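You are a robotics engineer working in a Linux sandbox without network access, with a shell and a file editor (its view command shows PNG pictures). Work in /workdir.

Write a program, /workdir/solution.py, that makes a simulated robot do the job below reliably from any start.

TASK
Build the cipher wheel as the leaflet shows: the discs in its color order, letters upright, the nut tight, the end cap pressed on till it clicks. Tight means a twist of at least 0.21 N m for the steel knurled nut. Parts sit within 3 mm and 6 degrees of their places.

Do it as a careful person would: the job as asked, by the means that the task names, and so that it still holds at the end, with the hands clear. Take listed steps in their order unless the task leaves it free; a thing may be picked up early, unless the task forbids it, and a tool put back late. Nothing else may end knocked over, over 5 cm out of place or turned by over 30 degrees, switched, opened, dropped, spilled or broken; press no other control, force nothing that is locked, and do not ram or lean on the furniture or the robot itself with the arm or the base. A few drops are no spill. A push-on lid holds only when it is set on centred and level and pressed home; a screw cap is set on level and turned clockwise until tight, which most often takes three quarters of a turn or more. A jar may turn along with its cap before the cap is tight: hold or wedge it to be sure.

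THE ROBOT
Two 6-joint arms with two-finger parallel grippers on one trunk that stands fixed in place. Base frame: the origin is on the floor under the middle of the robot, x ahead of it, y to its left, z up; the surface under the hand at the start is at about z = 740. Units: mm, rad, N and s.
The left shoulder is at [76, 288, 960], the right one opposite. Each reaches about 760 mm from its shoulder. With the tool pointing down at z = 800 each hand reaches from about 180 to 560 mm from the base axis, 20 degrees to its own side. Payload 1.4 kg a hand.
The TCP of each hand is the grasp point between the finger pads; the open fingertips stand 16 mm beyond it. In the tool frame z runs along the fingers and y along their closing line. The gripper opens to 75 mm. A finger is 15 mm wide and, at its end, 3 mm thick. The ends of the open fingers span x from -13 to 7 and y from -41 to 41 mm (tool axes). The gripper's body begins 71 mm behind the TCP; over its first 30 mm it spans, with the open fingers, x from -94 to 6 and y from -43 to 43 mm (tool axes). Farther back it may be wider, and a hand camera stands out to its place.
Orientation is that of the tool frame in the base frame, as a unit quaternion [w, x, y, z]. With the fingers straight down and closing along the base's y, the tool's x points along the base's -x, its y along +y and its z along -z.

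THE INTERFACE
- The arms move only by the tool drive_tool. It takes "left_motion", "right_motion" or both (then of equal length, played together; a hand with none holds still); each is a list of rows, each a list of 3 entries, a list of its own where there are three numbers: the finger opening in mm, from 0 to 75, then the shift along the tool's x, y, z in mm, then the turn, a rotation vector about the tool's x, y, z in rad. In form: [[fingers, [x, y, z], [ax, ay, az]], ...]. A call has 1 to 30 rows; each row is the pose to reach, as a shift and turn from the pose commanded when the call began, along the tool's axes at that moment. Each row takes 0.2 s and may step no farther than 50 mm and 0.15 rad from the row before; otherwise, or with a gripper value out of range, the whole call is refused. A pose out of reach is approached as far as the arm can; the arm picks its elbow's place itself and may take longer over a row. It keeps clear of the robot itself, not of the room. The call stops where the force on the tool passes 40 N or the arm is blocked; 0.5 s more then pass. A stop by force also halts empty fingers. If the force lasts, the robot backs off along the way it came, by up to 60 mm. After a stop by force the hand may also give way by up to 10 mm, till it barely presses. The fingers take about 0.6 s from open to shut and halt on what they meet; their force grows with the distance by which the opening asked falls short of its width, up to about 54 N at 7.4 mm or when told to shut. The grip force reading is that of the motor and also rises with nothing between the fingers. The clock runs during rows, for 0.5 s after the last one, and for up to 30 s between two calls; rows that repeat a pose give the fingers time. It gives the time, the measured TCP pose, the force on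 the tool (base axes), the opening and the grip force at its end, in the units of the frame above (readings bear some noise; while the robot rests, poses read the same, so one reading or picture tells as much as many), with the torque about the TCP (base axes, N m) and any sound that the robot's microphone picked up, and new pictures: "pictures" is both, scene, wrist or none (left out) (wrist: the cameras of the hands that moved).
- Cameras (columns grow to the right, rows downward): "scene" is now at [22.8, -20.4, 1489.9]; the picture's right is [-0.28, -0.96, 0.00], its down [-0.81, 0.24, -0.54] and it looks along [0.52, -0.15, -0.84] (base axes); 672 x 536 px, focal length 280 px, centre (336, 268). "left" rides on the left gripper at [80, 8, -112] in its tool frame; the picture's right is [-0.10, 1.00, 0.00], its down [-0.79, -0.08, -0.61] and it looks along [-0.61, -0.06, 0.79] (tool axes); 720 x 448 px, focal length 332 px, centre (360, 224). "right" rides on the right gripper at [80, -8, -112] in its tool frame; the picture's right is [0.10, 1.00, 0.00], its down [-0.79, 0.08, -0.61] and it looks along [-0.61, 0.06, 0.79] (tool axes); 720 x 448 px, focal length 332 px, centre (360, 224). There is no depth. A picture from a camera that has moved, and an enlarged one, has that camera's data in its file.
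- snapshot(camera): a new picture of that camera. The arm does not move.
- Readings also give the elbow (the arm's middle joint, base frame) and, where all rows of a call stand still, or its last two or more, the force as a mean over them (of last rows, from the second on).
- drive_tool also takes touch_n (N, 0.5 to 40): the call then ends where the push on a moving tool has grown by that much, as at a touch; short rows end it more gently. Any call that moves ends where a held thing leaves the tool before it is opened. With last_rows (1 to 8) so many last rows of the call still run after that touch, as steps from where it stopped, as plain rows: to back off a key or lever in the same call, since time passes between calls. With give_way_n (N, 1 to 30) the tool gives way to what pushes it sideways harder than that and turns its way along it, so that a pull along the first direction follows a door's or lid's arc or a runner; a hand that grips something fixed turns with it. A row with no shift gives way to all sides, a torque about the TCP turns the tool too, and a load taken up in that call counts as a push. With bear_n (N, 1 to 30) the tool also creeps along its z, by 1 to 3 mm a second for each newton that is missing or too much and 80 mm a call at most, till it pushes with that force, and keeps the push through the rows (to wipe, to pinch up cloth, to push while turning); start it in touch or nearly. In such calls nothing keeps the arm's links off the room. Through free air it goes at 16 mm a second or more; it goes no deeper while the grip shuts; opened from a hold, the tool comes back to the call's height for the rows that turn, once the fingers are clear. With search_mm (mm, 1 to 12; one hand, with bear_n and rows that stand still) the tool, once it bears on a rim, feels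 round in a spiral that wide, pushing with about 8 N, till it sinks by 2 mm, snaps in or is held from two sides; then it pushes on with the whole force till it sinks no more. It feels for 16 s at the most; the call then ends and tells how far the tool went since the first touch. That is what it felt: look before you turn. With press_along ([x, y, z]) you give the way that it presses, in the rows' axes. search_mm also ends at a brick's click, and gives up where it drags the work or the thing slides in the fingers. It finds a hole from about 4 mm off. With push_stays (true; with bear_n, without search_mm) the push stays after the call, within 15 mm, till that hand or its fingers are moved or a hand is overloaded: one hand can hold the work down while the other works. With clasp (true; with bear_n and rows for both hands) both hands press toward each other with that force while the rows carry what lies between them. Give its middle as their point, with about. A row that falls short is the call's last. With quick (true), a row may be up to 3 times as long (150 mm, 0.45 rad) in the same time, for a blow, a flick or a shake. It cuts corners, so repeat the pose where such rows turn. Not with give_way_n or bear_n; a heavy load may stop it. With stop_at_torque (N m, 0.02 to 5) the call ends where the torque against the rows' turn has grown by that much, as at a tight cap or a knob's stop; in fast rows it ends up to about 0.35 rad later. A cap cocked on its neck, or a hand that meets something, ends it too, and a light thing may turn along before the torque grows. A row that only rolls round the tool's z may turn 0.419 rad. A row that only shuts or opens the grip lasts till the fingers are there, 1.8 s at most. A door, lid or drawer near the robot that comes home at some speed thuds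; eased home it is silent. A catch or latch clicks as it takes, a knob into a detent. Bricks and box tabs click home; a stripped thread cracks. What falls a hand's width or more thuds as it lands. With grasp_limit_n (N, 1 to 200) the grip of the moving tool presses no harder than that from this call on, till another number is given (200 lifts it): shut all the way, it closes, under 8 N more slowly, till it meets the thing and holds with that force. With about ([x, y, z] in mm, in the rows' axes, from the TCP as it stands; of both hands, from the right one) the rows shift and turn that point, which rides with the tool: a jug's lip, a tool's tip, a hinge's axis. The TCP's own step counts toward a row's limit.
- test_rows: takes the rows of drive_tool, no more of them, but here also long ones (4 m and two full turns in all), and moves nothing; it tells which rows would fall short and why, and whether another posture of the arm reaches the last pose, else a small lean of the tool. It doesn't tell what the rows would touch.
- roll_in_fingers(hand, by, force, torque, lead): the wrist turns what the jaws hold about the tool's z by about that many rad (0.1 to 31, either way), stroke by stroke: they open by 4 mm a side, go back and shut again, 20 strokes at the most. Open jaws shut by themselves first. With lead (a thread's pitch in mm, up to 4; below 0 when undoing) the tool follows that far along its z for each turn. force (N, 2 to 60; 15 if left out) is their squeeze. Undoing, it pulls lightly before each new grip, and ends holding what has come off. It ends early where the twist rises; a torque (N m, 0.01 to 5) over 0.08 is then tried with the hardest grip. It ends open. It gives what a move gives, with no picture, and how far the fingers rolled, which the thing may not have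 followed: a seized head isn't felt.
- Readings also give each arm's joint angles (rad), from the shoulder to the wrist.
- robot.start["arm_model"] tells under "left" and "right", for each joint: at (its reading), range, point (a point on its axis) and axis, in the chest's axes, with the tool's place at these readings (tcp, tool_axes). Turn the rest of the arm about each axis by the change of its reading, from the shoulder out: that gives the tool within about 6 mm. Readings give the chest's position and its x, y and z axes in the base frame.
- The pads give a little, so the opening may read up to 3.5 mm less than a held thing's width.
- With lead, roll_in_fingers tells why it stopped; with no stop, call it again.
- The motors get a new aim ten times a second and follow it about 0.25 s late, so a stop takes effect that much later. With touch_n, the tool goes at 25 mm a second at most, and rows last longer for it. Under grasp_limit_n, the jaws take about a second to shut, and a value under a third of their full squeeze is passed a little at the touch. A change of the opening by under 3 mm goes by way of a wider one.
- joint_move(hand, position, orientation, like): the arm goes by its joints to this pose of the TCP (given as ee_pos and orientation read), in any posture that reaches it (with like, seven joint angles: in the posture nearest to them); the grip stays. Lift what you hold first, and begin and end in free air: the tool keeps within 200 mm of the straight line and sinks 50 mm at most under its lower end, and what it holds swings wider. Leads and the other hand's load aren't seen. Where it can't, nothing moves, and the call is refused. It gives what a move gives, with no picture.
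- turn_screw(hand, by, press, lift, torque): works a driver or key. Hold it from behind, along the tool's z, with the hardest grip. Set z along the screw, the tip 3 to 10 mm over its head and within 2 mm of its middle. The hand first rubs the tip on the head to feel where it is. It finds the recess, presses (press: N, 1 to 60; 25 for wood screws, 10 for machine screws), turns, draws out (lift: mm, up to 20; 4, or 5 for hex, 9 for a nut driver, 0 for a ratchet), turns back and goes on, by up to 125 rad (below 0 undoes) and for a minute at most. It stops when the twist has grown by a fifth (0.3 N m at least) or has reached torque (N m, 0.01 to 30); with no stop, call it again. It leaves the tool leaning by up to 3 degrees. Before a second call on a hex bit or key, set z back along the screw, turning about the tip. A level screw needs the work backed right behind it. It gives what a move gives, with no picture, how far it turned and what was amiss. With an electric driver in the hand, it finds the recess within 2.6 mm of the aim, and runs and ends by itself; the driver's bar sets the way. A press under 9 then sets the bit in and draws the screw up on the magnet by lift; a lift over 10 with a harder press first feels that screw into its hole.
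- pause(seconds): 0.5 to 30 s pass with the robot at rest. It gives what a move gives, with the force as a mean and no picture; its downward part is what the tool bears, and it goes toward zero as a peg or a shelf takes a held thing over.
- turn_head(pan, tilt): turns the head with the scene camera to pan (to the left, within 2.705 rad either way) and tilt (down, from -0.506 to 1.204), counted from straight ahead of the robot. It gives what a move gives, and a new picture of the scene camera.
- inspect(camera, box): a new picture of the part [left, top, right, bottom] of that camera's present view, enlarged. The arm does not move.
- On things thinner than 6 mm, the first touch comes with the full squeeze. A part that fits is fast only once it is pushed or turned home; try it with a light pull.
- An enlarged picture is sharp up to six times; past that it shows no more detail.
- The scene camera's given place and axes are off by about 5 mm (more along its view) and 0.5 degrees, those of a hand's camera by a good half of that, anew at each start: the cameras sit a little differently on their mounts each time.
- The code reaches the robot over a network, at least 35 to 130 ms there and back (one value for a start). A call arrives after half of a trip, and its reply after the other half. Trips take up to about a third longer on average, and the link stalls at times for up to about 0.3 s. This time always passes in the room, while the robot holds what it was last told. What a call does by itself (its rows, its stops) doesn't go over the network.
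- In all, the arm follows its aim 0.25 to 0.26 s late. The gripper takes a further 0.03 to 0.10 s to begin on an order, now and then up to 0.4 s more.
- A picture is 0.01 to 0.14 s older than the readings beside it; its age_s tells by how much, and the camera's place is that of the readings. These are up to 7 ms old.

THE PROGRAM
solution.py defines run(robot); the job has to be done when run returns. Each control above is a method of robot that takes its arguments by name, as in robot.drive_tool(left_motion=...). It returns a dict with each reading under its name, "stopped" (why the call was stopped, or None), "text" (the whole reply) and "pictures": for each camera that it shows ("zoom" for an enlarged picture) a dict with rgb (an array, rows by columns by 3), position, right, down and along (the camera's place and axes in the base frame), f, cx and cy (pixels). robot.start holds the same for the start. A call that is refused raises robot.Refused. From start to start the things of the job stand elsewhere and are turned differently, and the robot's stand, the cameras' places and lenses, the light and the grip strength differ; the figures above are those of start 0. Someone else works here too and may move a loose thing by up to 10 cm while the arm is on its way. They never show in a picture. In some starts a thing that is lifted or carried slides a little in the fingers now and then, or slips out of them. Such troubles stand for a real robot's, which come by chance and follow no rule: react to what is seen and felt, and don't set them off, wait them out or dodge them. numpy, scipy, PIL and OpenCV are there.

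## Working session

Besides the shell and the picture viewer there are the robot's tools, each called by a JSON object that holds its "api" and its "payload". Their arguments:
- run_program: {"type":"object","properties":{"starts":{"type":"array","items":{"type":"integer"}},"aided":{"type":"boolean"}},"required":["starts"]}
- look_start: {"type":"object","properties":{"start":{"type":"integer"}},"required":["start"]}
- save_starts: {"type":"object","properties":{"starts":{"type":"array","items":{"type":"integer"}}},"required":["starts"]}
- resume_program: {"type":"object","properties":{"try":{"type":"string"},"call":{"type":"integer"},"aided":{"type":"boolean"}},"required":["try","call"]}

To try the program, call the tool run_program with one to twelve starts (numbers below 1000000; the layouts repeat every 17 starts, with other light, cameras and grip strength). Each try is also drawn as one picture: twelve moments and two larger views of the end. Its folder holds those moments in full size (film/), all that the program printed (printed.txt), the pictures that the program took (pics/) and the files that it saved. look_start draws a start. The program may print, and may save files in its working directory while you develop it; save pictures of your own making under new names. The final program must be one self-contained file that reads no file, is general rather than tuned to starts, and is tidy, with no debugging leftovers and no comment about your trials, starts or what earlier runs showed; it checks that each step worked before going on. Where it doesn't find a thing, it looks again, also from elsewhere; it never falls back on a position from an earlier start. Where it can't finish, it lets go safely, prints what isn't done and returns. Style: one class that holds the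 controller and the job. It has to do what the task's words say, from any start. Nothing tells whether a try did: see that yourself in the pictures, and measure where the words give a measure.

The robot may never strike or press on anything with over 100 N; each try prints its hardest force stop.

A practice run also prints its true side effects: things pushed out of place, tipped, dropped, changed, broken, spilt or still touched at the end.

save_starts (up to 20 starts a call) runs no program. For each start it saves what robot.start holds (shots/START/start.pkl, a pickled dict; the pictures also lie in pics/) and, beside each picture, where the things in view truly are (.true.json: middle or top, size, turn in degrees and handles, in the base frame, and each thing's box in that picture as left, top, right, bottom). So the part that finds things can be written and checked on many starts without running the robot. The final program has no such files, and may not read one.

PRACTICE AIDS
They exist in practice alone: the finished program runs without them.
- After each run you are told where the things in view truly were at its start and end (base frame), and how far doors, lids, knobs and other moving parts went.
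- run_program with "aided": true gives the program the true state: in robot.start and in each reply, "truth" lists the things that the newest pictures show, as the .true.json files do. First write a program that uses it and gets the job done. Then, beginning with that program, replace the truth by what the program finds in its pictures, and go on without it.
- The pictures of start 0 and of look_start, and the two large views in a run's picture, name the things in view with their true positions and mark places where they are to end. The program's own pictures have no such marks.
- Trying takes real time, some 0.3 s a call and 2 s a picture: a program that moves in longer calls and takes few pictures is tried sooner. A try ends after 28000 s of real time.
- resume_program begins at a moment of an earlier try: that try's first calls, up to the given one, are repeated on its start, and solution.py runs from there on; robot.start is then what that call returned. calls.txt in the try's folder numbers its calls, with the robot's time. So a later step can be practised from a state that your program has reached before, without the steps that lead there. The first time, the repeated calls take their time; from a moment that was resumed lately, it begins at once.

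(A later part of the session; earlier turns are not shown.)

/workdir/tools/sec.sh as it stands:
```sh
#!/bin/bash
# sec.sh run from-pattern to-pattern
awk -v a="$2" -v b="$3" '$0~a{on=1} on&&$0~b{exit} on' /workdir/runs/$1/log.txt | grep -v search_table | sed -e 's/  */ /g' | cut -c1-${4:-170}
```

{"api": "run_program", "payload": {"starts": [55,56,57,70,63,67,69,59], "aided": true}}

```text
start 55: the program ran to its end; ended at 751 s after 256 calls; force stops 1, the hardest at 48 N; side effects: none; picture: runs/024_start55/film.png
truly, at the start (base frame, mm): green iron foot middle [403.0, 101.0, 810.0], turned 179.0 degrees; blue cipher disc middle [238.0, -113.0, 746.0], turned 87.0 degrees; yellow cipher disc middle [414.0, 255.0, 746.0], turned -176.0 degrees; red cipher disc middle [461.0, 372.0, 746.0], turned 97.0 degrees; white cipher disc middle [353.0, -102.0, 746.0], turned -141.0 degrees; purple cipher disc middle [277.0, 279.0, 746.0], turned 2.0 degrees; orange cipher disc middle [299.0, -14.0, 746.0], turned -21.0 degrees; teal cipher disc middle [223.0, 128.0, 746.0], turned 1.0 degrees; brass post middle [449.0, -31.0, 799.0], turned 108.0 degrees; brass post middle [463.0, -77.0, 799.0], turned 108.0 degrees; maple bridge middle [302.0, 91.0, 745.0], turned -87.0 degrees; steel knurled nut middle [314.0, 188.0, 747.0], turned 59.0 degrees; white end cap middle [403.0, 306.0, 750.0], turned 92.0 degrees; brass thumb nut middle [325.0, 394.0, 747.0], turned 90.0 degrees; post holder middle [456.0, -54.0, 748.0], turned -72.0 degrees; brass thumb nut middle [305.0, 448.0, 747.0], turned 90.0 degrees
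truly, at the end (base frame, mm): green iron foot middle [403.0, 101.0, 810.0], turned 179.0 degrees; blue cipher disc middle [403.0, 101.0, 763.0], turned 17.0 degrees; yellow cipher disc middle [403.0, 101.0, 775.0], turned -81.0 degrees; red cipher disc middle [403.0, 101.0, 787.0], turned 67.0 degrees; white cipher disc middle [403.0, 101.0, 799.0], turned -92.0 degrees; purple cipher disc middle [403.0, 101.0, 811.0], turned 33.0 degrees; orange cipher disc middle [403.0, 101.0, 823.0], turned -12.0 degrees; teal cipher disc middle [403.0, 101.0, 835.0], turned 2.0 degrees; brass post middle [450.0, -29.0, 799.0], turned 109.0 degrees; brass post middle [465.0, -83.0, 799.0], turned 126.0 degrees; maple bridge middle [302.0, 91.0, 745.0], turned -87.0 degrees; steel knurled nut middle [314.0, 188.0, 747.0], turned 59.0 degrees; white end cap middle [403.0, 306.0, 750.0], turned 92.0 degrees; cipher leaflet middle [333.0, -380.0, 873.0], turned -98.0 degrees; brass thumb nut middle [305.0, 448.0, 747.0], turned 90.0 degrees; red stamp handle middle [260.0, 570.0, 768.0], turned -90.0 degrees
truly, parts that move: hole punch lever turns from 0 (shut) to 27 (open) degrees: -0 at the start, -0 to -0 on the way, -0 at the end; crayon case lid turns from 0 (shut) to 115 (open) degrees: -0 at the start, -0 to -0 on the way, -0 at the end
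Trying to put on the yellow disc: dropped on purpose.
Trying to put on the first post: dropped on purpose.
Trying to put on the first post: the right arm was stopped on its way (stopped in row 18 (right hand): the force on the tool passed its limit at 48 N (the readings are from after the stop); the commanded pose is now the measured one).
Trying to put on the first post: the first post is not to be seen.
Trying to put on the first post: the first post is not to be seen.
Trying to put on the first post: the first post is not to be seen.
Not done: put on the first post; put on the second post; put on the bridge; put on the nut; tighten the nut; press on the end cap.

start 56: the program ran to its end; ended at 780 s after 276 calls; force stops 0; side effects: none; picture: runs/024_start56/film.png
truly, at the start (base frame, mm): green iron foot middle [388.0, 24.0, 810.0], turned -125.0 degrees; blue cipher disc middle [357.0, -122.0, 746.0], turned 87.0 degrees; yellow cipher disc middle [488.0, 286.0, 746.0], turned 118.0 degrees; red cipher disc middle [330.0, 156.0, 746.0], turned 178.0 degrees; white cipher disc middle [504.0, 59.0, 746.0], turned 157.0 degrees; purple cipher disc middle [495.0, 187.0, 746.0], turned -7.0 degrees; orange cipher disc middle [287.0, -97.0, 746.0], turned 172.0 degrees; teal cipher disc middle [397.0, 153.0, 746.0], turned -86.0 degrees; brass post middle [447.0, -115.0, 799.0], turned 68.0 degrees; brass post middle [430.0, -160.0, 799.0], turned 68.0 degrees; maple bridge middle [276.0, 41.0, 745.0], turned 102.0 degrees; steel knurled nut middle [326.0, 308.0, 747.0], turned 136.0 degrees; white end cap middle [358.0, 237.0, 750.0], turned 29.0 degrees; post holder middle [438.0, -137.0, 748.0], turned -112.0 degrees; brass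 thumb nut middle [375.0, 344.0, 747.0], turned 90.0 degrees; brass thumb nut middle [355.0, 398.0, 747.0], turned 90.0 degrees
truly, at the end (base frame, mm): green iron foot middle [388.0, 24.0, 810.0], turned -125.0 degrees; blue cipher disc middle [388.0, 24.0, 763.0], turned 131.0 degrees; yellow cipher disc middle [388.0, 24.0, 775.0], turned 84.0 degrees; red cipher disc middle [388.0, 24.0, 787.0], turned 55.0 degrees; white cipher disc middle [388.0, 24.0, 799.0], turned 159.0 degrees; purple cipher disc middle [388.0, 24.0, 811.0], turned -18.0 degrees; orange cipher disc middle [388.0, 24.0, 823.0], turned -179.0 degrees; teal cipher disc middle [388.0, 24.0, 835.0], turned -87.0 degrees; brass post middle [447.0, -115.0, 799.0], turned 68.0 degrees; brass post middle [422.0, -74.0, 793.0], turned 94.0 degrees; maple bridge middle [276.0, 41.0, 745.0], turned 102.0 degrees; steel knurled nut middle [326.0, 308.0, 747.0], turned 136.0 degrees; white end cap middle [358.0, 237.0, 750.0], turned 29.0 degrees; cipher leaflet middle [387.0, -421.0, 873.0], turned -92.0 degrees; red stamp handle middle [310.0, 520.0, 768.0], turned -90.0 degrees; brass thumb nut middle [355.0, 398.0, 747.0], turned 90.0 degrees
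truly, parts that move: hole punch lever turns from 0 (shut) to 27 (open) degrees: -0 at the start, -0 to -0 on the way, -0 at the end; crayon case lid turns from 0 (shut) to 115 (open) degrees: -0 at the start, -0 to -0 on the way, -0 at the end
Trying to put on the red disc: dropped on purpose.
Trying to put on the red disc: the fingers do not get down beside the red disc.
Trying to put on the red disc: the fingers do not get down beside the red disc.
Trying to put on the first post: dropped on purpose.
Trying to put on the first post: the first post is not to be seen.
Trying to put on the first post: the first post is not to be seen.
Trying to put on the first post: the first post is not to be seen.
Trying to put on the first post: the first post is not to be seen.
Not done: put on the first post; put on the second post; put on the bridge; put on the nut; tighten the nut; press on the end cap.

start 57: the program ran to its end; ended at 772 s after 417 calls; force stops 0; side effects: none; picture: runs/024_start57/film.png
truly, at the start (base frame, mm): green iron foot middle [520.0, -6.0, 810.0], turned -62.0 degrees; blue cipher disc middle [329.0, -223.0, 746.0], turned 96.0 degrees; yellow cipher disc middle [515.0, 191.0, 746.0], turned -105.0 degrees; red cipher disc middle [537.0, 305.0, 746.0], turned 106.0 degrees; white cipher disc middle [337.0, -151.0, 746.0], turned -89.0 degrees; purple cipher disc middle [491.0, 111.0, 746.0], turned 12.0 degrees; orange cipher disc middle [456.0, -204.0, 746.0], turned -94.0 degrees; teal cipher disc middle [395.0, 230.0, 746.0], turned -109.0 degrees; brass post middle [517.0, -132.0, 799.0], turned 101.0 degrees; brass post middle [526.0, -179.0, 799.0], turned 101.0 degrees; maple bridge middle [371.0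, -27.0, 745.0], turned 98.0 degrees; steel knurled nut middle [390.0, 82.0, 747.0], turned 177.0 degrees; white end cap middle [324.0, -53.0, 750.0], turned -22.0 degrees; post holder middle [522.0, -156.0, 748.0], turned -79.0 degrees; brass thumb nut middle [425.0, 294.0, 747.0], turned 90.0 degrees; cipher leaflet middle [437.0, -477.0, 873.0], turned -90.0 degrees
truly, at the end (base frame, mm): green iron foot middle [448.0, 2.0, 810.0], turned -61.0 degrees; blue cipher disc middle [448.0, 2.0, 763.0], turned 168.0 degrees; yellow cipher disc middle [448.0, 2.0, 775.0], turned -132.0 degrees; red cipher disc middle [448.0, 2.0, 787.0], turned 78.0 degrees; white cipher disc middle [447.0, 1.0, 799.0], turned -77.0 degrees; purple cipher disc middle [448.0, 1.0, 811.0], turned 16.0 degrees; orange cipher disc middle [447.0, 2.0, 823.0], turned -77.0 degrees; teal cipher disc middle [392.0, 234.0, 746.0], turned -106.0 degrees; brass post middle [517.0, -132.0, 799.0], turned 101.0 degrees; brass post middle [526.0, -179.0, 799.0], turned 101.0 degrees; maple bridge middle [371.0, -27.0, 745.0], turned 98.0 degrees; steel knurled nut middle [390.0, 82.0, 747.0], turned 177.0 degrees; white end cap middle [324.0, -53.0, 750.0], turned -22.0 degrees; red stamp handle middle [360.0, 470.0, 768.0], turned -90.0 degrees; cipher leaflet middle [437.0, -477.0, 873.0], turned -90.0 degrees; letter block middle [375.0, 600.0, 756.0], turned -90.0 degrees
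truly, parts that move: crayon case lid turns from 0 (shut) to 115 (open) degrees: -0 at the start, -0 to -0 on the way, -0 at the end; hole punch lever turns from 0 (shut) to 27 (open) degrees: -0 at the start, -0 to -0 on the way, -0 at the end
Trying to put on the blue disc: dropped on purpose.
Trying to put on the teal disc: the teal disc does not go on.
Trying to put on the teal disc: the teal disc does not go on.
Trying to put on the teal disc: the teal disc does not go on.
Trying to put on the teal disc: the teal disc does not go on.
Trying to put on the teal disc: the teal disc does not go on.
Not done: put on the teal disc; put on the first post; put on the second post; put on the bridge; put on the nut; tighten the nut; press on the end cap.

start 70: the program ran to its end; ended at 366 s after 123 calls; force stops 0; side effects: none; picture: runs/024_start70/film.png
truly, at the start (base frame, mm): green iron foot middle [548.0, -35.0, 810.0], turned -20.0 degrees; blue cipher disc middle [430.0, -152.0, 746.0], turned -30.0 degrees; yellow cipher disc middle [562.0, 246.0, 746.0], turned -174.0 degrees; red cipher disc middle [395.0, 252.0, 746.0], turned 173.0 degrees; white cipher disc middle [377.0, -59.0, 746.0], turned 4.0 degrees; purple cipher disc middle [589.0, 77.0, 746.0], turned 101.0 degrees; orange cipher disc middle [367.0, 84.0, 746.0], turned -177.0 degrees; teal cipher disc middle [411.0, 174.0, 746.0], turned 54.0 degrees; brass post middle [598.0, -134.0, 799.0], turned 75.0 degrees; brass post middle [585.0, -180.0, 799.0], turned 75.0 degrees; maple bridge middle [404.0, -230.0, 745.0], turned 178.0 degrees; steel knurled nut middle [445.0, 71.0, 747.0], turned 156.0 degrees; white end cap middle [503.0, 193.0, 750.0],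 turned -49.0 degrees; brass thumb nut middle [475.0, 294.0, 747.0], turned 90.0 degrees; post holder middle [591.0, -157.0, 748.0], turned -105.0 degrees; brass thumb nut middle [455.0, 348.0, 747.0], turned 90.0 degrees
truly, at the end (base frame, mm): green iron foot middle [426.0, -28.0, 810.0], turned -21.0 degrees; blue cipher disc middle [426.0, -28.0, 763.0], turned -20.0 degrees; yellow cipher disc middle [426.0, -28.0, 775.0], turned 155.0 degrees; red cipher disc middle [426.0, -28.0, 787.0], turned 152.0 degrees; white cipher disc middle [447.0, -74.0, 763.0], turned 104.0 degrees; purple cipher disc middle [589.0, 77.0, 746.0], turned 101.0 degrees; orange cipher disc middle [367.0, 84.0, 746.0], turned -177.0 degrees; teal cipher disc middle [411.0, 174.0, 746.0], turned 54.0 degrees; brass post middle [598.0, -134.0, 799.0], turned 75.0 degrees; brass post middle [585.0, -180.0, 799.0], turned 75.0 degrees; maple bridge middle [404.0, -230.0, 745.0], turned 178.0 degrees; steel knurled nut middle [445.0, 71.0, 747.0], turned 156.0 degrees; white end cap middle [503.0, 193.0, 750.0], turned -49.0 degrees; red stamp handle middle [410.0, 470.0, 768.0], turned -90.0 degrees; cipher leaflet middle [465.0, -482.0, 873.0], turned -91.0 degrees; letter block middle [425.0, 600.0, 756.0], turned -90.0 degrees
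truly, parts that move: hole punch lever turns from 0 (shut) to 27 (open) degrees: -0 at the start, -0 to -0 on the way, -0 at the end; crayon case lid turns from 0 (shut) to 115 (open) degrees: -0 at the start, -0 to -0 on the way, -0 at the end
Trying to put on the white disc: dropped on purpose.
Trying to put on the white disc: the white disc is not where it was seen.
Trying to put on the white disc: the white disc is not where it was seen.
Trying to put on the white disc: the fingers do not get down beside the white disc.
Trying to put on the white disc: the white disc is not where it was seen.
Not done: put on the white disc; put on the purple disc; put on the orange disc; put on the teal disc; put on the first post; put on the second post; put on the bridge; put on the nut; tighten the nut; press on the end cap.

start 63: the program ran to its end; ended at 736 s after 258 calls; force stops 0; side effects: none; picture: runs/024_start63/film.png
truly, at the start (base frame, mm): green iron foot middle [414.0, 14.0, 810.0], turned -16.0 degrees; blue cipher disc middle [257.0, -118.0, 746.0], turned 67.0 degrees; yellow cipher disc middle [377.0, 323.0, 746.0], turned -19.0 degrees; red cipher disc middle [215.0, 298.0, 746.0], turned -163.0 degrees; white cipher disc middle [188.0, 73.0, 746.0], turned 162.0 degrees; purple cipher disc middle [408.0, 128.0, 746.0], turned -119.0 degrees; orange cipher disc middle [284.0, 131.0, 746.0], turned 18.0 degrees; teal cipher disc middle [288.0, 236.0, 746.0], turned 99.0 degrees; brass post middle [398.0, -118.0, 799.0], turned 80.0 degrees; brass post middle [390.0, -165.0, 799.0], turned 80.0 degrees; maple bridge middle [294.0, 2.0, 745.0], turned 102.0 degrees; steel knurled nut middle [217.0, 137.0, 747.0],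 turned 92.0 degrees; white end cap middle [224.0, 232.0, 750.0], turned -16.0 degrees; brass thumb nut middle [275.0, 344.0, 747.0], turned 90.0 degrees; post holder middle [394.0, -142.0, 748.0], turned -100.0 degrees; letter block middle [330.0, 390.0, 756.0], turned -87.0 degrees
truly, at the end (base frame, mm): green iron foot middle [414.0, 15.0, 810.0], turned -17.0 degrees; blue cipher disc middle [414.0, 15.0, 763.0], turned 100.0 degrees; yellow cipher disc middle [414.0, 15.0, 775.0], turned -45.0 degrees; red cipher disc middle [414.0, 15.0, 787.0], turned 140.0 degrees; white cipher disc middle [414.0, 15.0, 799.0], turned 135.0 degrees; purple cipher disc middle [414.0, 15.0, 811.0], turned -147.0 degrees; orange cipher disc middle [414.0, 15.0, 823.0], turned 9.0 degrees; teal cipher disc middle [414.0, 15.0, 835.0], turned 141.0 degrees; brass post middle [376.0, 26.0, 800.0], turned 24.0 degrees; brass post middle [453.0, 3.0, 800.0], turned 45.0 degrees; maple bridge middle [414.0, 15.0, 848.0], turned 162.0 degrees; steel knurled nut middle [414.0, 15.0, 860.0], turned 142.0 degrees; white end cap middle [414.0, 15.0, 881.0], turned 96.0 degrees; cipher leaflet middle [326.0, -464.0, 873.0], turned -88.0 degrees; red stamp handle middle [210.0, 520.0, 768.0], turned -90.0 degrees; brass thumb nut middle [255.0, 398.0, 747.0], turned 90.0 degrees
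truly, parts that move: crayon case lid turns from 0 (shut) to 115 (open) degrees: -0 at the start, -0 to -0 on the way, -0 at the end; hole punch lever turns from 0 (shut) to 27 (open) degrees: -0 at the start, -0 to -0 on the way, -0 at the end; embosser lever turns from 0 (shut) to 18 (open) degrees: -0 at the start, -0 to -0 on the way, -0 at the end
Trying to put on the red disc: the red disc is out of reach.
Trying to put on the red disc: the red disc is out of reach.
Trying to put on the red disc: the fingers do not get down beside the red disc.
The cipher wheel is built.

start 67: the program ran to its end; ended at 750 s after 269 calls; force stops 0; side effects: none; picture: runs/024_start67/film.png
truly, at the start (base frame, mm): green iron foot middle [458.0, 3.0, 810.0], turned -99.0 degrees; blue cipher disc middle [308.0, -211.0, 746.0], turned 83.0 degrees; yellow cipher disc middle [510.0, 229.0, 746.0], turned 62.0 degrees; red cipher disc middle [389.0, 202.0, 746.0], turned 152.0 degrees; white cipher disc middle [400.0, -166.0, 746.0], turned -22.0 degrees; purple cipher disc middle [481.0, 140.0, 746.0], turned -74.0 degrees; orange cipher disc middle [319.0, -130.0, 746.0], turned -25.0 degrees; teal cipher disc middle [289.0, 221.0, 746.0], turned 36.0 degrees; brass post middle [477.0, -178.0, 799.0], turned 97.0 degrees; brass post middle [483.0, -226.0, 799.0], turned 97.0 degrees; maple bridge middle [343.0, -10.0, 745.0], turned -64.0 degrees; steel knurled nut middle [345.0, 113.0, 747.0], turned 0.0 degrees; white end cap middle [267.0, 110.0, 750.0], turned -40.0 degrees; brass thumb nut middle [375.0, 294.0, 747.0], turned 90.0 degrees; post holder middle [480.0, -202.0, 748.0], turned -83.0 degrees; brass thumb nut middle [355.0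, 348.0, 747.0], turned 90.0 degrees
truly, at the end (base frame, mm): green iron foot middle [458.0, 4.0, 810.0], turned -99.0 degrees; blue cipher disc middle [458.0, 4.0, 763.0], turned -158.0 degrees; yellow cipher disc middle [458.0, 4.0, 775.0], turned 47.0 degrees; red cipher disc middle [458.0, 4.0, 787.0], turned 145.0 degrees; white cipher disc middle [458.0, 4.0, 799.0], turned 5.0 degrees; purple cipher disc middle [458.0, 4.0, 811.0], turned -90.0 degrees; orange cipher disc middle [458.0, 4.0, 823.0], turned 19.0 degrees; teal cipher disc middle [458.0, 4.0, 835.0], turned 31.0 degrees; brass post middle [459.0, -35.0, 802.0], turned -177.0 degrees; brass post middle [465.0, 44.0, 800.0], turned 160.0 degrees; maple bridge middle [458.0, 4.0, 853.0], turned 102.0 degrees; steel knurled nut middle [458.0, 4.0, 867.0], turned -5.0 degrees; white end cap middle [267.0, 110.0, 750.0], turned -40.0 degrees; letter block middle [430.0, 340.0, 756.0], turned -87.0 degrees; brass thumb nut middle [355.0, 348.0, 747.0], turned 90.0 degrees; brass thumb nut middle [375.0, 294.0, 747.0], turned 90.0 degrees
truly, parts that move: crayon case lid turns from 0 (shut) to 115 (open) degrees: -0 at the start, -0 to -0 on the way, -0 at the end; hole punch lever turns from 0 (shut) to 27 (open) degrees: -0 at the start, -0 to -0 on the way, -0 at the end
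Trying to tighten the nut: the foot is not where it was seen.
Trying to tighten the nut: the foot is not to be seen.
Trying to tighten the nut: the foot is not to be seen.
Trying to tighten the nut: the foot is not to be seen.
Trying to tighten the nut: the foot is not to be seen.
Trying to take the hands away: the foot is not to be seen.
Trying to take the hands away: the foot is not to be seen.
Not done: tighten the nut; press on the end cap.

start 69: the program ran to its end; ended at 564 s after 210 calls; force stops 0; side effects: none; picture: runs/024_start69/film.png
truly, at the start (base frame, mm): green iron foot middle [358.0, 106.0, 810.0], turned -91.0 degrees; blue cipher disc middle [258.0, -101.0, 746.0], turned 61.0 degrees; yellow cipher disc middle [456.0, 332.0, 746.0], turned -151.0 degrees; red cipher disc middle [231.0, 96.0, 746.0], turned -101.0 degrees; white cipher disc middle [342.0, -38.0, 746.0], turned -135.0 degrees; purple cipher disc middle [444.0, 182.0, 746.0], turned 80.0 degrees; orange cipher disc middle [257.0, -6.0, 746.0], turned -60.0 degrees; teal cipher disc middle [348.0, 242.0, 746.0], turned 52.0 degrees; brass post middle [419.0, -33.0, 799.0], turned 83.0 degrees; brass post middle [413.0, -80.0, 799.0], turned 83.0 degrees; maple bridge middle [233.0, 199.0, 745.0], turned -72.0 degrees; steel knurled nut middle [257.0, 300.0, 747.0], turned -38.0 degrees; white end cap middle [242.0, 408.0, 750.0], turned 129.0 degrees; brass thumb nut middle [325.0, 394.0, 747.0], turned 90.0 degrees; post holder middle [416.0, -56.0, 748.0], turned -97.0 degrees; brass thumb nut middle [305.0, 448.0, 747.0], turned 90.0 degrees
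truly, at the end (base frame, mm): green iron foot middle [358.0, 106.0, 810.0], turned -91.0 degrees; blue cipher disc middle [357.0, 106.0, 763.0], turned 95.0 degrees; yellow cipher disc middle [358.0, 107.0, 775.0], turned -176.0 degrees; red cipher disc middle [358.0, 106.0, 787.0], turned -95.0 degrees; white cipher disc middle [358.0, 106.0, 799.0], turned -59.0 degrees; purple cipher disc middle [358.0, 107.0, 811.0], turned 68.0 degrees; orange cipher disc middle [358.0, 106.0, 823.0], turned -16.0 degrees; teal cipher disc middle [358.0, 106.0, 835.0], turned 27.0 degrees; brass post middle [357.0, 66.0, 800.0], turned -70.0 degrees; brass post middle [359.0, 146.0, 800.0], turned 52.0 degrees; maple bridge middle [357.0, 106.0, 848.0], turned -92.0 degrees; steel knurled nut middle [358.0, 106.0, 860.0], turned -58.0 degrees; white end cap middle [358.0, 106.0, 881.0], turned 103.0 degrees; cipher leaflet middle [359.0, -385.0, 873.0], turned -93.0 degrees; brass thumb nut middle [305.0, 448.0, 747.0], turned 90.0 degrees; brass thumb nut middle [325.0, 394.0, 747.0], turned 90.0 degrees
truly, parts that move: hole punch lever turns from 0 (shut) to 27 (open) degrees: -0 at the start, -0 to -0 on the way, -0 at the end; crayon case lid turns from 0 (shut) to 115 (open) degrees: -0 at the start, -0 to -0 on the way, -0 at the end
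The cipher wheel is built.

start 59: the program ran to its end; ended at 642 s after 250 calls; force stops 0; side effects: none; picture: runs/024_start59/film.png
truly, at the start (base frame, mm): green iron foot middle [567.0, -45.0, 810.0], turned -52.0 degrees; blue cipher disc middle [373.0, -86.0, 746.0], turned 165.0 degrees; yellow cipher disc middle [587.0, 189.0, 746.0], turned 124.0 degrees; red cipher disc middle [410.0, -182.0, 746.0], turned 79.0 degrees; white cipher disc middle [412.0, -260.0, 746.0], turned -95.0 degrees; purple cipher disc middle [612.0, 75.0, 746.0], turned 151.0 degrees; orange cipher disc middle [493.0, -217.0, 746.0], turned 103.0 degrees; teal cipher disc middle [424.0, 87.0, 746.0], turned -13.0 degrees; brass post middle [606.0, -164.0, 799.0], turned 71.0 degrees; brass post middle [590.0, -209.0, 799.0], turned 71.0 degrees; maple bridge middle [453.0, -83.0, 745.0], turned -101.0 degrees; steel knurled nut middle [518.0, 60.0, 747.0], turned -94.0 degrees; white end cap middle [441.0, 145.0, 750.0], turned -76.0 degrees; red stamp handle middle [410.0, 420.0, 768.0], turned -90.0 degrees; letter block middle [425.0, 550.0, 756.0], turned -90.0 degrees; letter frame middle [474.0, 420.0, 765.0], turned -90.0 degrees
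truly, at the end (base frame, mm): green iron foot middle [433.0, 45.0, 810.0], turned -49.0 degrees; blue cipher disc middle [433.0, 45.0, 763.0], turned 169.0 degrees; yellow cipher disc middle [432.0, 45.0, 775.0], turned 109.0 degrees; red cipher disc middle [433.0, 45.0, 787.0], turned 92.0 degrees; white cipher disc middle [433.0, 45.0, 799.0], turned 8.0 degrees; purple cipher disc middle [433.0, 45.0, 811.0], turned 128.0 degrees; orange cipher disc middle [433.0, 45.0, 823.0], turned 126.0 degrees; teal cipher disc middle [433.0, 45.0, 835.0], turned -19.0 degrees; brass post middle [458.0, 15.0, 800.0], turned 168.0 degrees; brass post middle [406.0, 75.0, 800.0], turned -173.0 degrees; maple bridge middle [432.0, 45.0, 848.0], turned -50.0 degrees; steel knurled nut middle [433.0, 45.0, 860.0], turned 178.0 degrees; white end cap middle [433.0, 45.0, 881.0], turned -61.0 degrees; red stamp handle middle [410.0, 420.0, 768.0], turned -90.0 degrees; letter block middle [425.0, 550.0, 756.0], turned -90.0 degrees; cipher leaflet middle [481.0, -538.0, 873.0], turned -89.0 degrees
truly, parts that move: crayon case lid turns from 0 (shut) to 115 (open) degrees: -0 at the start, -0 to -0 on the way, -0 at the end; hole punch lever turns from 0 (shut) to 27 (open) degrees: -0 at the start, -0 to -0 on the way, -0 at the end
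The cipher wheel is built.
```

```bash
cd /workdir && tools/sec.sh 024_start57 '== add teal' 'does not go on' 190 | head -60
```

```text
124 327.2 == add teal disc
124 327.2 - fetch teal disc
124 327.2 - require teal disc
124 327.2 plan left cost 4.4 tilt 20 take yaw -10
125 333.5 drive r 18 [ 259. -275.8 1017.2] gap 63.5 F [1.1, 0.4, 0.0] M [0.03, 0.0, 0.02] 
126 336.7 drive r 13 [ 157.4 -440.4 950.6] gap 63.5 F [-0.7, 0.1, 0.5] M [0.0, 0.0, 0.01] 
127 340.7 drive l 13 [388.5 236.5 803.9] gap 65.9 F [-1.0, 0.4, 0.0] M [0.02, -0.02, -0.02] 
127 340.7 locate teal m 0.77 q 0.81 d [ 0.5 -6.9 -3.6] yaw -0.0 lean [-0.2 0.5] 0.2s
127 340.7 - grasp left teal disc
128 342.0 drive l 2 [389.5 229.4 775.6] gap 65.9 F [-1.0, 1.0, 1.4] M [-0.04, 0.05, 0.0] 
129 344.0 drive l 6 {'touch_n': 4} [389.1 228.7 753.6] gap 65.9 F [0.0, 0.4, 3.2] M [-0.11, 0.04, 0.0] TOUCH row 6 
129 344.0 locate teal m 0.21 q 0.57 d [-0.9 0.3 -0.1] yaw 0.0 lean [0. 0.6] 0.2s
130 346.0 drive l 2 [390.3 229.6 756.7] gap 46.2 F [-1.3, -0.2, -0.2] M [-0.01, 0.01, 0.01] 
131 347.4 drive l 4 [389.4 230. 783.8] gap 46.2 F [-0.4, 0.4, -0.4] M [-0.02, 0.0, -0.03] 
131 347.4 fit_held m 0.25 q 0.69 d [-1.7 -0.1 -0.7] rot [ 0.3 -0.4 -0.4] 0.3s
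131 347.4 put yaw (-27, 3.2)
131 347.4 - peek left teal disc
132 351.8 drive l 12 [450.6 8.5 913.7] gap 46.2 F [1.2, -0.1, 0.5] M [0.0, 0.02, 0.0] 
132 351.8 fit_held m 0.28 q 0.62 d [-0.1 0.1 -0.1] rot [-0. -0.3 0. ] 0.3s
132 351.8 locate green m 0.43 q 0.60 d [ 3.6 -3.5 0.9] yaw -0.1 lean [-2.9 1.7] 0.4s
132 351.8 OVER est [ 13.6 -5.5 156.8] true [ 7. -3. 156.] tilt 0 ERR [ 6.9 -2.7 0.8]
132 351.8 - line_up left teal disc
133 354.1 drive l 4 [436.3 15.6 902.4] gap 46.2 F [0.8, -1.1, 0.3] M [0.0, -0.01, 0.0] 
133 354.1 fit_held m 0.26 q 0.64 d [-0.1 0.1 -0. ] rot [-0.1 -0.3 0.1] 0.3s
133 354.1 locate green m 0.43 q 0.50 d [ 0.3 -2.4 -1.8] yaw -1.0 lean [0.1 0. ] 0.3s
133 354.1 OVER est [ -0.5 3.4 147.5] true [ -7. 6. 144.] tilt 3 ERR [ 6.6 -2.6 3.5]
134 355.7 drive l 2 [437.2 11.6 903.8] gap 46.2 F [-0.5, 0.5, 0.1] M [-0.04, -0.02, 0.0] 
134 355.7 fit_held m 0.24 q 0.62 d [-0.2 0.1 -0. ] rot [-0.1 -0.3 0.1] 0.3s
134 355.7 locate green m 0.44 q 0.50 d [-0.4 0.8 -0.3] yaw 0.5 lean [-0.3 -0.1] 0.3s
134 355.7 OVER est [ 1.6 -1.1 149.2] true [ -6. 2. 146.] tilt 3 ERR [ 7.6 -3.1 3.2]
135 357.4 drive l 2 [435.9 12.2 902.8] gap 46.2 F [0.4, -1.0, 0.6] M [0.02, -0.02, -0.01] 
135 357.4 fit_held m 0.25 q 0.62 d [-0.2 0.1 -0. ] rot [-0.1 -0.3 0.1] 0.3s
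135 357.4 locate green m 0.44 q 0.51 d [ 0.5 -0.5 -0.6] yaw -0.5 lean [-0.3 0.1] 0.3s
135 357.4 OVER est [ 0.6 -0.4 148.9] true [ -7. 2. 145.] tilt 3 ERR [ 7.7 -2.4 3.9]
135 357.4 - lower_in left teal disc
136 359.3 drive l 14 {'touch_n': 5} [434.9 12.8 897.2] gap 46.2 F [-0.5, 0.7, -0.3] M [0.0, -0.01, -0.02] TOUCH row 4 
137 360.4 drive l 13 {'touch_n': 9} [435. 13.4 897.2] gap 46.2 F [-1.2, 0.9, 0.3] M [-0.04, -0.01, 0.02] TOUCH row 2 
138 360.4 fit_held m 0.23 q 0.62 d [-0.1 0.1 -0. ] rot [-0. -0.2 0.1] 0.3s
138 360.4 locate green m 0.43 q 0.53 d [ 0.8 0.1 -0.6] yaw 0.1 lean [-0.2 0.1] 0.3s
138 360.4 OVER est [ -0.5 0.4 143.9] true [ -8. 3. 139.] tilt 3 ERR [ 7.6 -2.6 4.9]
138 360.4 depth error [-3.5 2.1 3.4]
139 362.2 drive l 2 [435.8 12.5 904.2] gap 46.2 F [-0.5, 0.1, -0.8] M [-0.01, -0.05, -0.01] 
139 362.2 - line_up left teal disc
140 363.2 drive l 2 [431.6 15.9 903.4] gap 46.2 F [1.4, -1.1, 0.3] M [-0.02, 0.0, 0.0] 
140 363.2 fit_held m 0.23 q 0.62 d [-0.1 0.1 -0. ] rot [-0.1 -0.2 0.1] 0.3s
140 363.2 locate green m 0.44 q 0.55 d [-0. -0.3 -0.7] yaw -0.4 lean [-0.1 0.1] 0.3s
140 363.2 OVER est [ -3.7 3. 150.8] true [-11. 6. 145.] tilt 3 ERR [ 7.4 -3.1 5.8]
141 364.9 drive l 2 [432.1 15. 904.2] gap 46.2 F [0.2, 1.1, 0.0] M [-0.01, 0.0, -0.05] 
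141 364.9 fit_held m 0.23 q 0.61 d [-0.2 0.1 -0. ] rot [-0.1 -0.3 0.1] 0.3s
141 364.9 locate green m 0.43 q 0.55 d [-0. -0.4 0.2] yaw -0.1 lean [-0.1 0.1] 0.3s
141 364.9 OVER est [ -3. 2.2 151.4] true [-11. 5. 146.] tilt 3 ERR [ 8.1 -2.9 5.4]
141 364.9 - lower_in left teal disc
142 367.0 drive l 14 {'touch_n': 5} [431.6 14.7 896.9] gap 46.2 F [-2.2, 0.3, -1.3] M [0.02, -0.02, 0.0] TOUCH row 4 
143 368.1 drive l 13 {'touch_n': 9} [431.3 15.1 896.9] gap 46.2 F [-0.6, 0.8, -0.2] M [0.03, -0.01, 0.0] TOUCH row 2 
144 368.1 fit_held m 0.25 q 0.63 d [-0.1 0.1 0. ] rot [-0. -0.3 0.1] 0.3s
144 368.1 locate green m 0.45 q 0.55 d [ 0.4 0.1 -0.4] yaw -0.0 lean [-0.1 0. ] 0.3s
144 368.1 OVER est [ -4. 2.2 144.5] true [-12. 5. 139.] tilt 3 ERR [ 8.1 -2.8 5.5]
144 368.1 depth error [-4.1 2.5 4. ]
145 369.9 drive l 2 [431.4 14.7 902.7] gap 46.2 F [0.3, 0.7, -0.4] M [0.01, -0.02, 0.01] 
145 369.9 - line_up left teal disc
```

```bash
cd /workdir && tools/sec.sh 024_start67 '== add first' '== add nut' 170 | grep -vE "fetch|require|peek" | head -120
```

```text
108 279.8 == add first post
108 279.8 plan right cost 5.4 tilt 25 take yaw -4
109 285.6 drive l 18 [162.5 427.4 952.5] gap 63.6 F [0.6, 0.0, 0.2] M [-0.03, -0.03, 0.03] 
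110 286.4 drive l 1 [156.1 437.4 952.3] gap 63.6 F [0.0, -1.2, -1.2] M [-0.02, -0.01, -0.01] 
111 292.0 drive r 17 [ 472.2 -226.5 892.6] gap 30.4 F [-0.5, -0.6, -1.1] M [0.02, 0.0, 0.0] 
111 292.0 locate grey m 0.56 q 0.63 d [ 5. -0.6 -4. ] yaw -0.5 lean [-0.4 0.3] 0.6s
111 292.0 - grasp right first post
112 293.6 drive r 2 [ 480. -225.8 878.5] gap 30.4 F [0.5, 0.4, 0.4] M [-0.01, -0.01, 0.02] 
113 295.6 drive r 7 {'touch_n': 4} [ 480.8 -228. 846.1] gap 30.4 F [-1.0, 0.3, 0.5] M [-0.01, -0.01, 0.01] 
113 295.6 locate grey m 0.56 q 0.64 d [-0.3 1.1 -0.3] yaw -0.1 lean [-0.6 0.3] 0.4s
114 297.2 drive r 2 [ 478.4 -226. 844.1] gap 13.1 F [0.5, 0.9, 0.5] M [0.0, 0.0, -0.01] 
115 298.6 drive r 4 [ 475.1 -226.4 871.3] gap 13.1 F [-0.6, -0.6, -2.4] M [0.0, 0.01, -0.02] 
115 298.6 fit_held_post q 0.51 d [-0.1 1.6 0.4] rot [-0.9 -0.3 0.4] 0.1s
115 298.6 put yaw (80, 5.4)
116 306.8 drive r 19 [465.1 35.6 875.4] gap 13.1 F [2.4, 1.4, -0.7] M [-0.04, -0.03, 0.0] 
116 306.8 fit_held_post q 0.69 d [-0.7 -0. 0.5] rot [ 0.1 -0.5 -0. ] 0.1s
116 306.8 locate green m 0.43 q 0.68 d [-1.3 3.3 4.2] yaw -0.4 lean [ 0.4 -0.1] 0.4s
116 306.8 OVER est [ 4.2 -3.5 32.9] true [ 3.7 -4.5 33. ] tilt 1 ERR [-0.3 0.8 -0.1]
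116 306.8 - line_up right first post
117 308.6 drive r 3 [459.3 39.3 862.9] gap 13.1 F [1.2, 0.3, -1.4] M [-0.01, -0.03, 0.03] 
117 308.6 fit_held_post q 0.75 d [0.1 0.1 0. ] rot [-0.1 -0. 0. ] 0.1s
117 308.6 locate green m 0.37 q 0.72 d [-0. 0.9 0.3] yaw 0.1 lean [-0.2 -0. ] 0.3s
117 308.6 OVER est [-2.3 -1.8 20.2] true [-2.3 -1.5 21. ] tilt 0 ERR [-0.2 0.1 -0.8]
118 310.1 drive r 2 [462.5 41.5 864.6] gap 13.1 F [-1.3, -0.9, -1.2] M [-0.04, -0.02, 0.02] 
118 310.1 fit_held_post q 0.79 d [-0.3 -0.1 0.2] rot [ 0.1 -0.2 -0. ] 0.1s
118 310.1 locate green m 0.37 q 0.67 d [-0.1 -0.4 -0.5] yaw -0.0 lean [0. 0.] 0.3s
118 310.1 OVER est [ 1.8 1.6 22.5] true [ 1.7 1.5 23. ] tilt 1 ERR [-0.5 0. -0.5]
119 311.6 drive r 2 [459.7 40.1 862.6] gap 13.1 F [1.5, 1.8, -1.2] M [-0.04, 0.0, -0.01] 
119 311.6 fit_held_post q 0.75 d [-0.3 0.2 0.2] rot [-0.1 -0.2 0.1] 0.1s
119 311.6 locate green m 0.37 q 0.73 d [-0. 0.1 0.6] yaw 0.1 lean [0.1 0. ] 0.3s
119 311.6 OVER est [-1.9 -0.2 19.8] true [-1.3 -0.5 20. ] tilt 0 ERR [-0.7 0.3 -0.2]
120 313.0 drive r 2 [461.7 40.7 865.9] gap 13.1 F [-1.3, -0.3, -2.3] M [-0.03, 0.01, -0.02] 
120 313.0 fit_held_post q 0.83 d [0.2 0. 0. ] rot [ 0. 0.1 -0. ] 0.1s
120 313.0 locate green m 0.38 q 0.68 d [ 0.5 -0.7 -0.7] yaw -0.2 lean [-0. 0.] 0.3s
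120 313.0 OVER est [ 0.2 0.8 23.8] true [-0.3 0.5 24. ] tilt 1 ERR [-0. 0.5 -0.2]
120 313.0 - lower_in right first post
121 315.4 drive r 5 {'touch_n': 5} [461.7 40. 849. ] gap 13.1 F [-2.2, -1.9, -1.2] M [0.01, 0.01, 0.01] TOUCH row 5 
121 315.4 - release right
122 316.3 drive r 1 [462.5 41.3 847.6] gap 20.0 F [-0.1, -0.9, -1.3] M [0.04, -0.02, 0.01] 
123 317.7 drive r 4 [462.3 41.2 887.4] gap 20.0 F [-1.3, -0.2, 0.2] M [-0.01, -0.03, 0.0] 
123 317.7 - confirm_seated first post right
123 317.7 locate green m 0.39 q 0.72 d [-0.4 -0.2 0.6] yaw 0.0 lean [ 0.1 -0.2] 0.5s
123 317.7 showing 0.53 0.0s
123 317.7 == add second post
123 317.7 plan right cost 2.2 tilt 10 take yaw 6
124 323.7 drive r 18 [ 475.7 -178. 895.9] gap 29.9 F [-0.5, -0.7, 0.2] M [-0.01, 0.03, 0.01] 
124 323.7 locate grey m 0.63 q 0.76 d [-1. -2.4 -2.5] yaw -0.8 lean [-1. 0.8] 0.4s
124 323.7 - grasp right second post
125 325.2 drive r 2 [ 475. -181.2 877.9] gap 29.9 F [0.9, 1.6, 0.1] M [-0.02, 0.0, 0.0] 
126 327.1 drive r 7 {'touch_n': 4} [ 474.4 -182.2 847.1] gap 29.9 F [0.2, 1.0, 0.7] M [-0.01, 0.02, 0.01] 
126 327.1 locate grey m 0.63 q 0.76 d [-0.7 1.3 -0.7] yaw 0.1 lean [-0.9 0.7] 0.3s
127 328.7 drive r 2 [ 473.7 -180. 847. ] gap 12.8 F [-1.0, -0.4, -0.4] M [-0.01, 0.06, -0.01] 
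128 330.1 drive r 4 [ 473.8 -180.2 872.7] gap 12.7 F [-0.7, -0.3, -0.8] M [-0.01, 0.0, -0.01] 
128 330.1 fit_held_post q 0.50 d [0.1 1.3 0.3] rot [-0.9 -0.7 0.2] 0.1s
128 330.1 put yaw (84, 3.0)
129 336.8 drive r 17 [449.5 -38.7 877.2] gap 12.7 F [-1.5, -1.3, -0.3] M [-0.02, -0.01, 0.01] 
129 336.8 fit_held_post q 0.70 d [ 0.3 -0.3 -0.2] rot [ 0.1 -0. -0. ] 0.1s
129 336.8 locate green m 0.30 q 0.65 d [ 0.9 -1. 1.5] yaw 0.4 lean [-0.1 0.2] 0.5s
129 336.8 OVER est [-0.7 -0.4 34.8] true [-0.7 -0.5 34. ] tilt 1 ERR [-0.1 -0.3 0.8]
129 336.8 - line_up right second post
130 338.7 drive r 3 [450.2 -38.3 864.8] gap 12.7 F [0.2, 0.0, -1.1] M [-0.01, -0.01, -0.03] 
130 338.7 fit_held_post q 0.68 d [ 0. -0.2 -0.2] rot [ 0. -0.2 -0. ] 0.1s
130 338.7 locate green m 0.35 q 0.64 d [ 0.4 -0.3 0.1] yaw -0.1 lean [0. 0.] 0.4s
130 338.7 OVER est [-0.5 0.4 22.2] true [ 0.3 0.5 22. ] tilt 0 ERR [-0.9 -0.6 0.2]
130 338.7 - lower_in right second post
131 341.0 drive r 5 {'touch_n': 5} [450.2 -37.7 850.3] gap 12.7 F [-1.1, -0.7, -0.1] M [-0.03, -0.01, 0.02] TOUCH row 5 
131 341.0 - release right
132 341.9 drive r 1 [451.3 -37.3 851. ] gap 19.9 F [-1.4, -0.7, -0.3] M [0.0, -0.02, -0.02] 
133 343.3 drive r 4 [451.1 -37.4 887.7] gap 19.9 F [-0.7, 0.5, -1.2] M [0.04, -0.01, 0.0] 
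133 343.3 - confirm_seated second post right
133 343.3 locate green m 0.41 q 0.61 d [-0.1 -0.3 0.2] yaw 0.1 lean [-0.2 0.2] 0.5s
133 343.3 showing 0.49 0.0s
133 343.3 == add bridge
133 343.3 plan left cost 5.5 tilt -5 take yaw -64
134 350.0 drive r 18 [ 205.3 -409.3 1015.5] gap 19.9 F [0.8, -0.6, 0.4] M [-0.03, -0.02, 0.05] 
135 352.0 drive r 7 [ 158.3 -439.9 950.6] gap 19.9 F [0.4, 0.4, 0.0] M [0.0, -0.01, 0.01] 
136 357.0 drive l 18 [334.7 26. 829.3] gap 45.4 F [-1.9, 1.6, -0.4] M [-0.02, 0.01, 0.03] 
137 358.2 drive l 3 [343.9 -7.6 804.9] gap 45.4 F [-1.3, 0.2, 0.9] M [-0.02, -0.02, 0.01] 
137 358.2 locate maple m 0.83 q 0.94 d [-1.5 -1.3 -0.3] yaw -0.1 lean [-0.1 -0.6] 0.4s
137 358.2 - grasp left bridge
138 359.6 drive l 2 [340.2 -9.9 778.1] gap 45.4 F [-0.1, 0.3, 0.9] M [-0.01, -0.01, -0.01] 
139 361.4 drive l 6 {'touch_n': 4} [340.4 -8.9 759.6] gap 45.4 F [-0.4, 0.4, 0.3] M [-0.03, -0.01, 0.0] TOUCH row 6 
139 361.4 locate maple m 0.81 q 0.94 d [ 0.6 -0.8 -0.3] yaw 0.0 lean [ 0.4 -0.2] 0.2s
140 362.9 drive l 2 [342. -10.4 761.8] gap 23.1 F [-1.3, 0.7, -0.4] M [-0.04, 0.03, 0.01] 
141 364.3 drive l 4 [342.5 -9.7 788.4] gap 23.1 F [-0.8, 0.3, -0.3] M [0.04, -0.06, 0.03] 
141 364.3 fit_held m 0.64 q 0.87 d [-0.7 0. -1.5] rot [0.1 0.2 0. ] 0.4s
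141 364.3 put yaw (81, 5.4)
142 370.0 drive l 18 [342.3 -65.2 924.5] gap 23.1 F [-1.5, 1.3, -1.1] M [0.03, -0.03, -0.05] 
143 371.9 drive l 7 [434.1 8.2 918.7] gap 23.1 F [-1.5, 1.1, -0.5] M [0.0, 0.03, -0.02] 
143 371.9 fit_held m 0.60 q 0.84 d [ 0. -0. 0.1] rot [ 0. 0.2 -0. ] 0.4s
143 371.9 locate green m 0.45 q 0.74 d [-3.6 -5. 0.1] yaw -0.2 lean [0.1 0.3] 0.7s
143 371.9 OVER est [-23.1 8.5 158.1] true [-23. 8. 160.] tilt 1 ERR [-0.1 0.4 -1.9]
143 371.9 - line_up left bridge
144 374.4 drive l 4 [458.6 -1.8 907.9] gap 23.1 F [-2.2, 0.2, -0.3] M [0.03, 0.01, 0.02] 
144 374.4 fit_held m 0.63 q 0.84 d [ 0. -0. 0.1] rot [0. 0.2 0. ] 0.4s
144 374.4 locate green m 0.49 q 0.76 d [ 1.1 0.8 -0.5] yaw 0.3 lean [-0.1 0.2] 0.4s
144 374.4 OVER est [ 0.7 -2.8 147.8] true [ 1. -2. 149.] tilt 1 ERR [-0.3 -0.8 -1.2]
145 376.2 drive l 2 [457.3 1.1 906.7] gap 23.1 F [1.7, -0.9, 0.6] M [-0.01, 0.0, -0.02] 
145 376.2 fit_held m 0.63 q 0.85 d [0. 0. 0.1] rot [0. 0.2 0. ] 0.4s
145 376.2 locate green m 0.43 q 0.77 d [ 0.2 -0.2 0.4] yaw -0.1 lean [-0.2 0.1] 0.5s
145 376.2 OVER est [ -0.4 0.1 146.2] true [ 0. 0. 147.] tilt 0 ERR [-0.4 0.1 -0.8]
145 376.2 - lower_in left bridge
146 380.1 drive l 10 {'touch_n': 5} [457.2 1.1 862.6] gap 23.1 F [-1.3, 1.4, 0.5] M [-0.04, 0.01, -0.02] TOUCH row 10 
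146 380.1 - release left
147 381.1 drive l 1 [458. 1.4 863.2] gap 39.2 F [-2.3, 2.2, 0.4] M [-0.01, 0.01, -0.02] 
148 382.6 drive l 5 [457.3 1.8 911.1] gap 39.2 F [-1.5, 1.0, -0.3] M [-0.03, -0.01, 0.0] 
148 382.6 - confirm_seated bridge left
148 382.6 locate green m 0.42 q 0.74 d [-1.2 0.9 -1.4] yaw -0.5 lean [ 0.1 -0.8] 0.6s
148 382.6 showing 0.66 0.0s
```

```bash
cd /workdir && tools/sec.sh 024_start67 '== add nut' '== survey' 170 | grep -vE "fetch|require|peek|fit_held" | sed -e 's/ M \[.*\]//' | tail -n +11 | head -40; cat tools/crop.py | head -30
```

```text
154 396.7 drive l 4 [339.8 116.2 787.8] gap 28.9 F [-0.4, -0.4, -1.3] 
154 396.7 put yaw (-37, 1.2)
155 401.0 drive l 10 [454.3 7.4 919.8] gap 28.9 F [-1.2, 0.5, -0.4] 
155 401.0 locate green m 0.45 q 0.76 d [1.9 0.7 0.4] yaw -0.2 lean [-0. 0.2] 0.8s
155 401.0 OVER est [ 1.2 0.6 159.2] true [ 0. 2. 160.] tilt 0 ERR [ 1.2 -1.5 -0.8]
155 401.0 - line_up left nut
156 403.2 drive l 3 [452.3 6.5 907.7] gap 28.9 F [2.2, -1.8, 0.4] 
156 403.2 locate green m 0.45 q 0.69 d [-0. 0.1 1.1] yaw 0.4 lean [-0.1 0.1] 0.6s
156 403.2 OVER est [ -0.7 -0.5 146. ] true [ -2. 1. 147.] tilt 1 ERR [ 1.4 -1.5 -1. ]
156 403.2 - lower_in left nut
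157 406.4 drive l 7 {'touch_n': 5} [454.3 5.1 880.8] gap 28.9 F [0.1, 1.3, -2.7] TOUCH row 7 
157 406.4 - release left
158 407.3 drive l 1 [452.9 4.3 880.7] gap 44.1 F [0.6, -0.5, -0.1] 
159 408.7 drive l 4 [452.1 4.9 918.4] gap 44.1 F [-0.8, -0.6, 0.1] 
159 408.7 - confirm_seated nut left
159 408.7 locate green m 0.31 q 0.49 d [-0.3 -0.1 0.2] yaw -0.1 lean [ 0.2 -0. ] 0.7s
159 408.7 locate green m 0.31 q 0.49 d [-0.1 -0. 0.2] yaw 0.1 lean [ 0.2 -0. ] 0.6s
159 408.7 locate green m 0.03 q 0.15 d [-5.1 2.3 -2.8] yaw -4.2 lean [0.9 0.7] 0.6s
159 408.7 showing 0.58 0.0s
159 408.7 == tighten
159 408.7 strokes left [ 15. 43.3 -111.7]
160 412.8 drive l 2 [454.6 4.2 909.7] gap 51.9 F [-1.6, 0.9, 0.4] 
160 412.8 locate green m 0.33 q 0.50 d [ 1.5 2. -0.7] yaw 0.2 lean [-0. -0.] 0.9s
160 412.8 locate green m 0.33 q 0.50 d [ 0. 0. -0.6] yaw 0.0 lean [-0. -0.] 0.6s
160 412.8 locate green m 0.03 q 0.20 d [-2.8 -4.2 -3.3] yaw 4.8 lean [0.1 0.7] 0.6s
161 416.7 drive l 4 [457. 6.4 878.8] gap 51.9 F [-0.2, -0.6, 0.5] 
162 417.8 drive l 3 [457.9 6.5 875.3] gap 51.9 F [-2.7, 2.0, -0.2] 
163 420.6 drive l 11 [477. 12.1 877. ] gap 51.9 F [1.9, 6.3, 0.2] 
163 420.6 locate green m 0.21 q 0.40 d [-7.4 -3.3 -0.7] yaw 1.7 lean [ 0.4 -0.4] 0.7s
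163 420.6 locate green m 0.09 q 0.22 d [-0.1 -7. -3. ] yaw 0.9 lean [-0.2 -0. ] 0.6s
163 420.6 !! sight the foot is not where it was seen
163 420.6 == back_off
164 423.1 drive l 1 [477.4 10.8 877.3] gap 59.7 F [5.4, 1.5, 4.1] 
165 424.2 drive l 3 [461.3 5.9 899.8] gap 60.2 F [-2.2, 1.1, -0.8] 
exec(open('/workdir/tools/dbg.py').read())
# crop.py run:n run:n ... : enlarged middle of hand pictures with fits
ims=[];cache={}
raw='-r' in sys.argv
for a in [a for a in sys.argv[1:] if ':' in a]:
    run,n=a.split(':'); n=int(n)
    ev=cache.setdefault(run,None) or loadviews('runs/'+run); cache[run]=ev
    es=[e for e in ev if e.n==n and e.name in('locate','fit_held','fit_held_post')]
    view=mkview(es[-1]); im=canvas(view,2)
    if not raw:
      for e in es:
        v=mkview(e)
        if e.name=='locate': show(im,v,e.args[0],e.result)
        else: show(im,v,e.args[1],e.result,(0,255,255))
    im=np.ascontiguousarray(im[60:700,480:1000]); cv2.putText(im,a[4:],(5,20),0,.7,(255,255,0),2); ims.append(im)
while len(ims)%3: ims.append(ims[0]*0)
save('view/p1.png',np.vstack([np.hstack(ims[i:i+3]) for i in range(0,len(ims),3)]))
```

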